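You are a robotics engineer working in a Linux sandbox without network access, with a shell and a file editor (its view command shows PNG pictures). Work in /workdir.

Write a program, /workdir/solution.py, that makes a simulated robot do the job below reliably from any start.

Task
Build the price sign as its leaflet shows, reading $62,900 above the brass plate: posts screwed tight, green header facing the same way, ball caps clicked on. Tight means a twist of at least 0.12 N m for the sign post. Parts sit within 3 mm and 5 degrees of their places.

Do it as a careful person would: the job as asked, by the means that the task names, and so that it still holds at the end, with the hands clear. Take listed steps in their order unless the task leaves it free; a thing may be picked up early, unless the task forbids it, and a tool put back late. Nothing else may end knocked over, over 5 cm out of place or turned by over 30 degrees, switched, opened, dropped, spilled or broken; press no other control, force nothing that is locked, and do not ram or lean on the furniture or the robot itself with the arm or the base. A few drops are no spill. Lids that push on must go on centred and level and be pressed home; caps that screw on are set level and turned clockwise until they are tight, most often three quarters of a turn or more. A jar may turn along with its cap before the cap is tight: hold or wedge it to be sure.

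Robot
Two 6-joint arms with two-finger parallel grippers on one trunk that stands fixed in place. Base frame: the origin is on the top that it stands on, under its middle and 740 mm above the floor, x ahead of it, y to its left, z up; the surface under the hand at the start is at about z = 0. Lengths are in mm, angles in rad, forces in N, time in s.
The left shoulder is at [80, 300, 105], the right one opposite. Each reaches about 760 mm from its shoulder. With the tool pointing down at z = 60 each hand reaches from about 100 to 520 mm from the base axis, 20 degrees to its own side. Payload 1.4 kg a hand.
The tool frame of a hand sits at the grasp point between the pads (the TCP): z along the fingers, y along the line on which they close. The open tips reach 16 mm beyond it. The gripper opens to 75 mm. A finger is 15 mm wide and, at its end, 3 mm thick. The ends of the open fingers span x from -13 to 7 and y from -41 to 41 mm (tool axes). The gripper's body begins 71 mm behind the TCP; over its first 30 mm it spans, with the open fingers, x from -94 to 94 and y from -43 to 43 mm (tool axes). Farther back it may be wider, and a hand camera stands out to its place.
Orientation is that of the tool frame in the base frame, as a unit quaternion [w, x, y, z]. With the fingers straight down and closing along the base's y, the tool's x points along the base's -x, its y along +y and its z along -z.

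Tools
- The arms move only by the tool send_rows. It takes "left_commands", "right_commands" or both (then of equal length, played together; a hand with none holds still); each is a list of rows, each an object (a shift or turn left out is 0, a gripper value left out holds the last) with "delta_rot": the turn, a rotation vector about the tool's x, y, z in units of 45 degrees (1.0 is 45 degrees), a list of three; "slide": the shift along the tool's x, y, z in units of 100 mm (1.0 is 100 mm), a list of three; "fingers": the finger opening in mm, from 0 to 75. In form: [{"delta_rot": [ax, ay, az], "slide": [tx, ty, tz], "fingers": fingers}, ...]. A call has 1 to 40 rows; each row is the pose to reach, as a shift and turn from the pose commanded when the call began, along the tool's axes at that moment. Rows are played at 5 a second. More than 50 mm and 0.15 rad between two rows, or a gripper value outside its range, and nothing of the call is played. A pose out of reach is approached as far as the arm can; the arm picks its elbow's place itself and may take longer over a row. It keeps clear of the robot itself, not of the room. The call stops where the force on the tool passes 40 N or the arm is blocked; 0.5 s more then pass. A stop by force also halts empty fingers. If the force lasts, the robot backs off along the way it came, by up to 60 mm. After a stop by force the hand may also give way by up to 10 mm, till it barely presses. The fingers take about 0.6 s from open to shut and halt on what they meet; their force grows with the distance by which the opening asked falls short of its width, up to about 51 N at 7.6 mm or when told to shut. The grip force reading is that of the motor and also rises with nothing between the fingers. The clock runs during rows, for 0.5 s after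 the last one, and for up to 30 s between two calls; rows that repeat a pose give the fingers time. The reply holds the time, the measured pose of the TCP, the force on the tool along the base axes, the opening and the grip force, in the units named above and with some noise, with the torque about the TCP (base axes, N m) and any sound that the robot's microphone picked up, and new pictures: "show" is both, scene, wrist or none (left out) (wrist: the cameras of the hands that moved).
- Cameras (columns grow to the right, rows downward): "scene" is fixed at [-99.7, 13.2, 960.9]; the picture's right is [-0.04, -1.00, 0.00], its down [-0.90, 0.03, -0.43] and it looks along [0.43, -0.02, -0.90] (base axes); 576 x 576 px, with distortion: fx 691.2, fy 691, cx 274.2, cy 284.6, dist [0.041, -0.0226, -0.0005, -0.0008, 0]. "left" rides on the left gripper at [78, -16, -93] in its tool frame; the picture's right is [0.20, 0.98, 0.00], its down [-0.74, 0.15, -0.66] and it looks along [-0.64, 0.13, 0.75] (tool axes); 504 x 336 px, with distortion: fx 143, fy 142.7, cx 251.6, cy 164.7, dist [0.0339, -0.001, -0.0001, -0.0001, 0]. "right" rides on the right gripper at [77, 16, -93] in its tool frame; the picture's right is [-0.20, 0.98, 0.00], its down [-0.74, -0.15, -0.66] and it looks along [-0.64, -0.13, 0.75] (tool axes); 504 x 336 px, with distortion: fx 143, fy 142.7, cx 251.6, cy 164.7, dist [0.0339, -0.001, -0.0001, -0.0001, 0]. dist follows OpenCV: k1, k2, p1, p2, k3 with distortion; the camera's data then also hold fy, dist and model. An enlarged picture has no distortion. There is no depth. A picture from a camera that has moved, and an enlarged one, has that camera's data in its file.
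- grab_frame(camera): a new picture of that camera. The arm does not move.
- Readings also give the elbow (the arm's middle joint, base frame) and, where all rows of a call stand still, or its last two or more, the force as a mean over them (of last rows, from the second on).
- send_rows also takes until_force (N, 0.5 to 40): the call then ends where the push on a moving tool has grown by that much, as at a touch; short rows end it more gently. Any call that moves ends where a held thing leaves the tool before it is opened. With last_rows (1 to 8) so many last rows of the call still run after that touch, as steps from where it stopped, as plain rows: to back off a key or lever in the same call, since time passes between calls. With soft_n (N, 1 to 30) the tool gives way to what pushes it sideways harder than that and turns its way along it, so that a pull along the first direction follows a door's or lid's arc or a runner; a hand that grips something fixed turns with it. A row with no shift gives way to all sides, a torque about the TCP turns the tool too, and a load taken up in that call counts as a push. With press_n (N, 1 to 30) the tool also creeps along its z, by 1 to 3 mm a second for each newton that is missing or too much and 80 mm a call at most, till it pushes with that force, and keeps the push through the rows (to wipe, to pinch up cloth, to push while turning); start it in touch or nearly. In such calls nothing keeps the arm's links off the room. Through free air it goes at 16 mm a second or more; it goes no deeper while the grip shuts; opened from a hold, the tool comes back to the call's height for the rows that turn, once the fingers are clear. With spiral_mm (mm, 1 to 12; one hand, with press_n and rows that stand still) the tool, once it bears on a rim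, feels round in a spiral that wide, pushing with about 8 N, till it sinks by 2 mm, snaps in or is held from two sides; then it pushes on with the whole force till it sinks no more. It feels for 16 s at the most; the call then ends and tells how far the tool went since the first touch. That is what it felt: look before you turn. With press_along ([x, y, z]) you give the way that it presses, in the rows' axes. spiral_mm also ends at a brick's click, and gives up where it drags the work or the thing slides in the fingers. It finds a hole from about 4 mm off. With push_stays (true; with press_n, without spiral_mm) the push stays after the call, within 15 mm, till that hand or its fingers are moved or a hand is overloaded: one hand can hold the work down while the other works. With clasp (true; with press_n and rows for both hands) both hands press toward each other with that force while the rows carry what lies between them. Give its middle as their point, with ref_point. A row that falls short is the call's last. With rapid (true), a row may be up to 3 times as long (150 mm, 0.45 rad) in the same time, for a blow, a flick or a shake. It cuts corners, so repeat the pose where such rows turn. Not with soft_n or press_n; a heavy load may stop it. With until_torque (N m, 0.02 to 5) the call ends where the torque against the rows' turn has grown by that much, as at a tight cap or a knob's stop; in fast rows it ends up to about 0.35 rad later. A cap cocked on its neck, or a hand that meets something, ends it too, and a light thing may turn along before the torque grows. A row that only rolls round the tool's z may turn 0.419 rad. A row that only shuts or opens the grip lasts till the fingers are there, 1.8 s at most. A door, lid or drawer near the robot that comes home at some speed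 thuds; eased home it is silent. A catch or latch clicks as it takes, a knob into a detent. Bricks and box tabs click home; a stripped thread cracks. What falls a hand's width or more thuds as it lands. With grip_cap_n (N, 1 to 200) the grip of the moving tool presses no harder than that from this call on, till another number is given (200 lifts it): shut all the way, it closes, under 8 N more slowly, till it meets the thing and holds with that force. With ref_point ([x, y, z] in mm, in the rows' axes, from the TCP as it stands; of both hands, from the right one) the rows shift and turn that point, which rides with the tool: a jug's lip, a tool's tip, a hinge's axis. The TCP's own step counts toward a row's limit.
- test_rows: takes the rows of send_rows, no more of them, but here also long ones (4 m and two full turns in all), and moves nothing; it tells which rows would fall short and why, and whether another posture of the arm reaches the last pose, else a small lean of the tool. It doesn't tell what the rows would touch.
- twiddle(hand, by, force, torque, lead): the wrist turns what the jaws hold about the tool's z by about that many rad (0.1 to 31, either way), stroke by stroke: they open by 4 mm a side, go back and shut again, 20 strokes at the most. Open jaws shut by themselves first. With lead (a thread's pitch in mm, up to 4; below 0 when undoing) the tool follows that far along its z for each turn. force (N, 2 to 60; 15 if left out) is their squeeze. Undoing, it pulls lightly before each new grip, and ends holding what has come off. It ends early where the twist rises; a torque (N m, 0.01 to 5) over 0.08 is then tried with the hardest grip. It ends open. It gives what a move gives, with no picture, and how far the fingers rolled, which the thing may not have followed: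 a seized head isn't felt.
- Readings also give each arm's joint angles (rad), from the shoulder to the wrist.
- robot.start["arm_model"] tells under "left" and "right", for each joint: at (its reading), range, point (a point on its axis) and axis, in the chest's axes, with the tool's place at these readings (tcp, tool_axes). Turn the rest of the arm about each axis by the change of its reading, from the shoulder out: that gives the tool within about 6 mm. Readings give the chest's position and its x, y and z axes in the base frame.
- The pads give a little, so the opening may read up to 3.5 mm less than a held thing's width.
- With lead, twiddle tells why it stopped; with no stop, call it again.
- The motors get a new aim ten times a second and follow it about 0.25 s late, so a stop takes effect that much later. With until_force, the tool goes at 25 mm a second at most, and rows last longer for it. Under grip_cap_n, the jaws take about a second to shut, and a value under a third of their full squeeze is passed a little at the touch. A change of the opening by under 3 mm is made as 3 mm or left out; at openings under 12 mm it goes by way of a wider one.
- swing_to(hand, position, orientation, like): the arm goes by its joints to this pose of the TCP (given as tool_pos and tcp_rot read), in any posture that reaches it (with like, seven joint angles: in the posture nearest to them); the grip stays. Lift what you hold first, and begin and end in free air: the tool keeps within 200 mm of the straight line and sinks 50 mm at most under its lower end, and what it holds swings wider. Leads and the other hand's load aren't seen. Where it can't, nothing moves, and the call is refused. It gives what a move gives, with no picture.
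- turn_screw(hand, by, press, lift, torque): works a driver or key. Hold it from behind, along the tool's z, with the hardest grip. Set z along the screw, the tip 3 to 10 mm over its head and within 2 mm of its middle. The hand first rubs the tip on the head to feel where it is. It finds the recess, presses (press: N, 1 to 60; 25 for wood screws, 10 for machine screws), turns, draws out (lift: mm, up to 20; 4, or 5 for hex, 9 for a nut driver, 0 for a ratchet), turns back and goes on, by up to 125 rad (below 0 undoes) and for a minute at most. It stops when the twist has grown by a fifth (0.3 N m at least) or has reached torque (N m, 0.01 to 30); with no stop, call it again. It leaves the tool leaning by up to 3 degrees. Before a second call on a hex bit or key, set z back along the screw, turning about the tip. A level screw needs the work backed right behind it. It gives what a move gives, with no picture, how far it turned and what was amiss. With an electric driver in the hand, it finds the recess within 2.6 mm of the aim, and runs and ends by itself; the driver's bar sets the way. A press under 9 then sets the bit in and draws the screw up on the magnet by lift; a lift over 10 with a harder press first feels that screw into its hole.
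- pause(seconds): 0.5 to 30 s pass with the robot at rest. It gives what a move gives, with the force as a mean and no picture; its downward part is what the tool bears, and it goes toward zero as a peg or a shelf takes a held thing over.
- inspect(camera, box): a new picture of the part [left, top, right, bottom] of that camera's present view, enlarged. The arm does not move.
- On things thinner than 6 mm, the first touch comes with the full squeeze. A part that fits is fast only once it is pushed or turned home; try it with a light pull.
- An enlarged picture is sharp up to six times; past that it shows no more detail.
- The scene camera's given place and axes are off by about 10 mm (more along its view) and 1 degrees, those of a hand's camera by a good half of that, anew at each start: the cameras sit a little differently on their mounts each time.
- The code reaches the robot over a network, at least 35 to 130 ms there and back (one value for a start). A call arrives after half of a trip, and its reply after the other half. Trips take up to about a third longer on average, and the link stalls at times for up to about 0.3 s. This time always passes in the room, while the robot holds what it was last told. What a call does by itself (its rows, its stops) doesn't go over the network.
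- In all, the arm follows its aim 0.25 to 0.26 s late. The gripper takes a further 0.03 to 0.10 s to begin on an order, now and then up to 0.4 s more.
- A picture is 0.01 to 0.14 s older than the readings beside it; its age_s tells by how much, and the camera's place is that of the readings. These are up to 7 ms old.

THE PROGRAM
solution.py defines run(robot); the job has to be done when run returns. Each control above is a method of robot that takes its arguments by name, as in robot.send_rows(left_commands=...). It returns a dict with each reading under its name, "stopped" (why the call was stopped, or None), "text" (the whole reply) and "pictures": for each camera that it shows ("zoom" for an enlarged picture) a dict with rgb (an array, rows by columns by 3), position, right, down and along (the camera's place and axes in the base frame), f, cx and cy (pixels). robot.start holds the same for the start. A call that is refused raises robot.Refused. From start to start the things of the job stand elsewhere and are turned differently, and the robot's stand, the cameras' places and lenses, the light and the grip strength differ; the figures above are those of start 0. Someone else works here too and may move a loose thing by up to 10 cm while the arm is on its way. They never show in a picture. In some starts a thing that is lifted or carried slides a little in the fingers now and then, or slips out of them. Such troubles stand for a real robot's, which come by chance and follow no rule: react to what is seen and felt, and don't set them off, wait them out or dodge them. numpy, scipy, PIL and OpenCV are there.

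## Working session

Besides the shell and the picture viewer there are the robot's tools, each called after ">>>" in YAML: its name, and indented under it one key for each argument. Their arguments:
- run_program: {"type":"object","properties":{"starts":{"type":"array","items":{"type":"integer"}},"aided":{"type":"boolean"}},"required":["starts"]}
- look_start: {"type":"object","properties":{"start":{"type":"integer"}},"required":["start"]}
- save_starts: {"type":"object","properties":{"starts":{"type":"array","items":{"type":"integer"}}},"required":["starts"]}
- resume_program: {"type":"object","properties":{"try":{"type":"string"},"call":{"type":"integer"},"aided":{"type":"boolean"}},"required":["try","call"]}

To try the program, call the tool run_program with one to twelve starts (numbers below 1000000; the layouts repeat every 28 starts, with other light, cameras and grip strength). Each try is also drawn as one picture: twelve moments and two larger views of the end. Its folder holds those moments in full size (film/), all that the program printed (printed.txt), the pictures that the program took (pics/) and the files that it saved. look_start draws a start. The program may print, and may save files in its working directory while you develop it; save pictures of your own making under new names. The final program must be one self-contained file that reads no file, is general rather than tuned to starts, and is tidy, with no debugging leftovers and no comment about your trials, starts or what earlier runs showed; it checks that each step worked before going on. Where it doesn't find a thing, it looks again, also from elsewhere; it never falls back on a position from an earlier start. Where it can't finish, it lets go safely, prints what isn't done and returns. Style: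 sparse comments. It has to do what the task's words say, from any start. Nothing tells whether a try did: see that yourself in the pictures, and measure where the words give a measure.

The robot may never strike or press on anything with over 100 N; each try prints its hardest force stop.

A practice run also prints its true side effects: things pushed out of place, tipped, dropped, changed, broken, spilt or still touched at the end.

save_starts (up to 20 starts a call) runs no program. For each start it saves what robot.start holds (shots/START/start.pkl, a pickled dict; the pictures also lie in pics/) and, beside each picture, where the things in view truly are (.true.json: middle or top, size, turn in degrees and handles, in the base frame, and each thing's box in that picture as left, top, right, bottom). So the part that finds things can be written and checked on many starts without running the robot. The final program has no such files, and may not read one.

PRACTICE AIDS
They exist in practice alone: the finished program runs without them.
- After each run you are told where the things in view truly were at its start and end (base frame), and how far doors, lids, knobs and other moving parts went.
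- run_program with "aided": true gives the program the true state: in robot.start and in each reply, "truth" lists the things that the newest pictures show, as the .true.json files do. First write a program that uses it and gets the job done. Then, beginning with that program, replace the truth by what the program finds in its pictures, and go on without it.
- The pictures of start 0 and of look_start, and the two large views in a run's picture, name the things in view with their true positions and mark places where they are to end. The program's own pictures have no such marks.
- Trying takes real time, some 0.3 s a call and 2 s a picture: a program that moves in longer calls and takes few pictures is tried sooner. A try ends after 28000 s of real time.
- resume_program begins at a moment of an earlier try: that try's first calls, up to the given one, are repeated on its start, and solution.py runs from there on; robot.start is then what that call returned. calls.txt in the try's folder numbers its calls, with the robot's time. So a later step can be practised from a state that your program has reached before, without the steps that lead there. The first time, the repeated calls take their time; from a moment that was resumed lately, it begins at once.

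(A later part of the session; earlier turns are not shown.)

View /workdir/v/b.png

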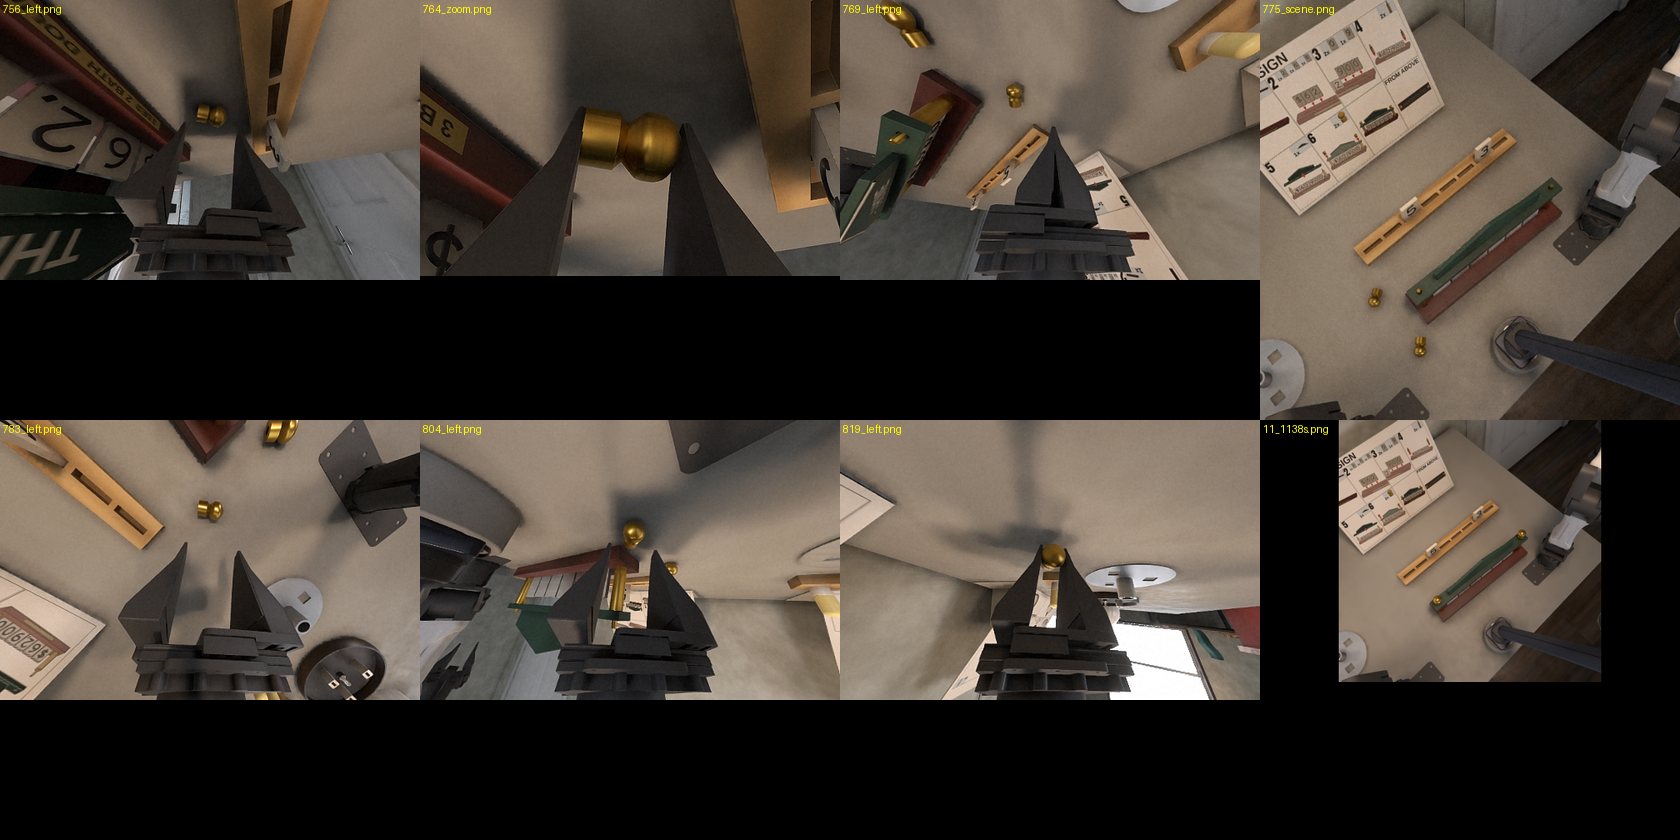

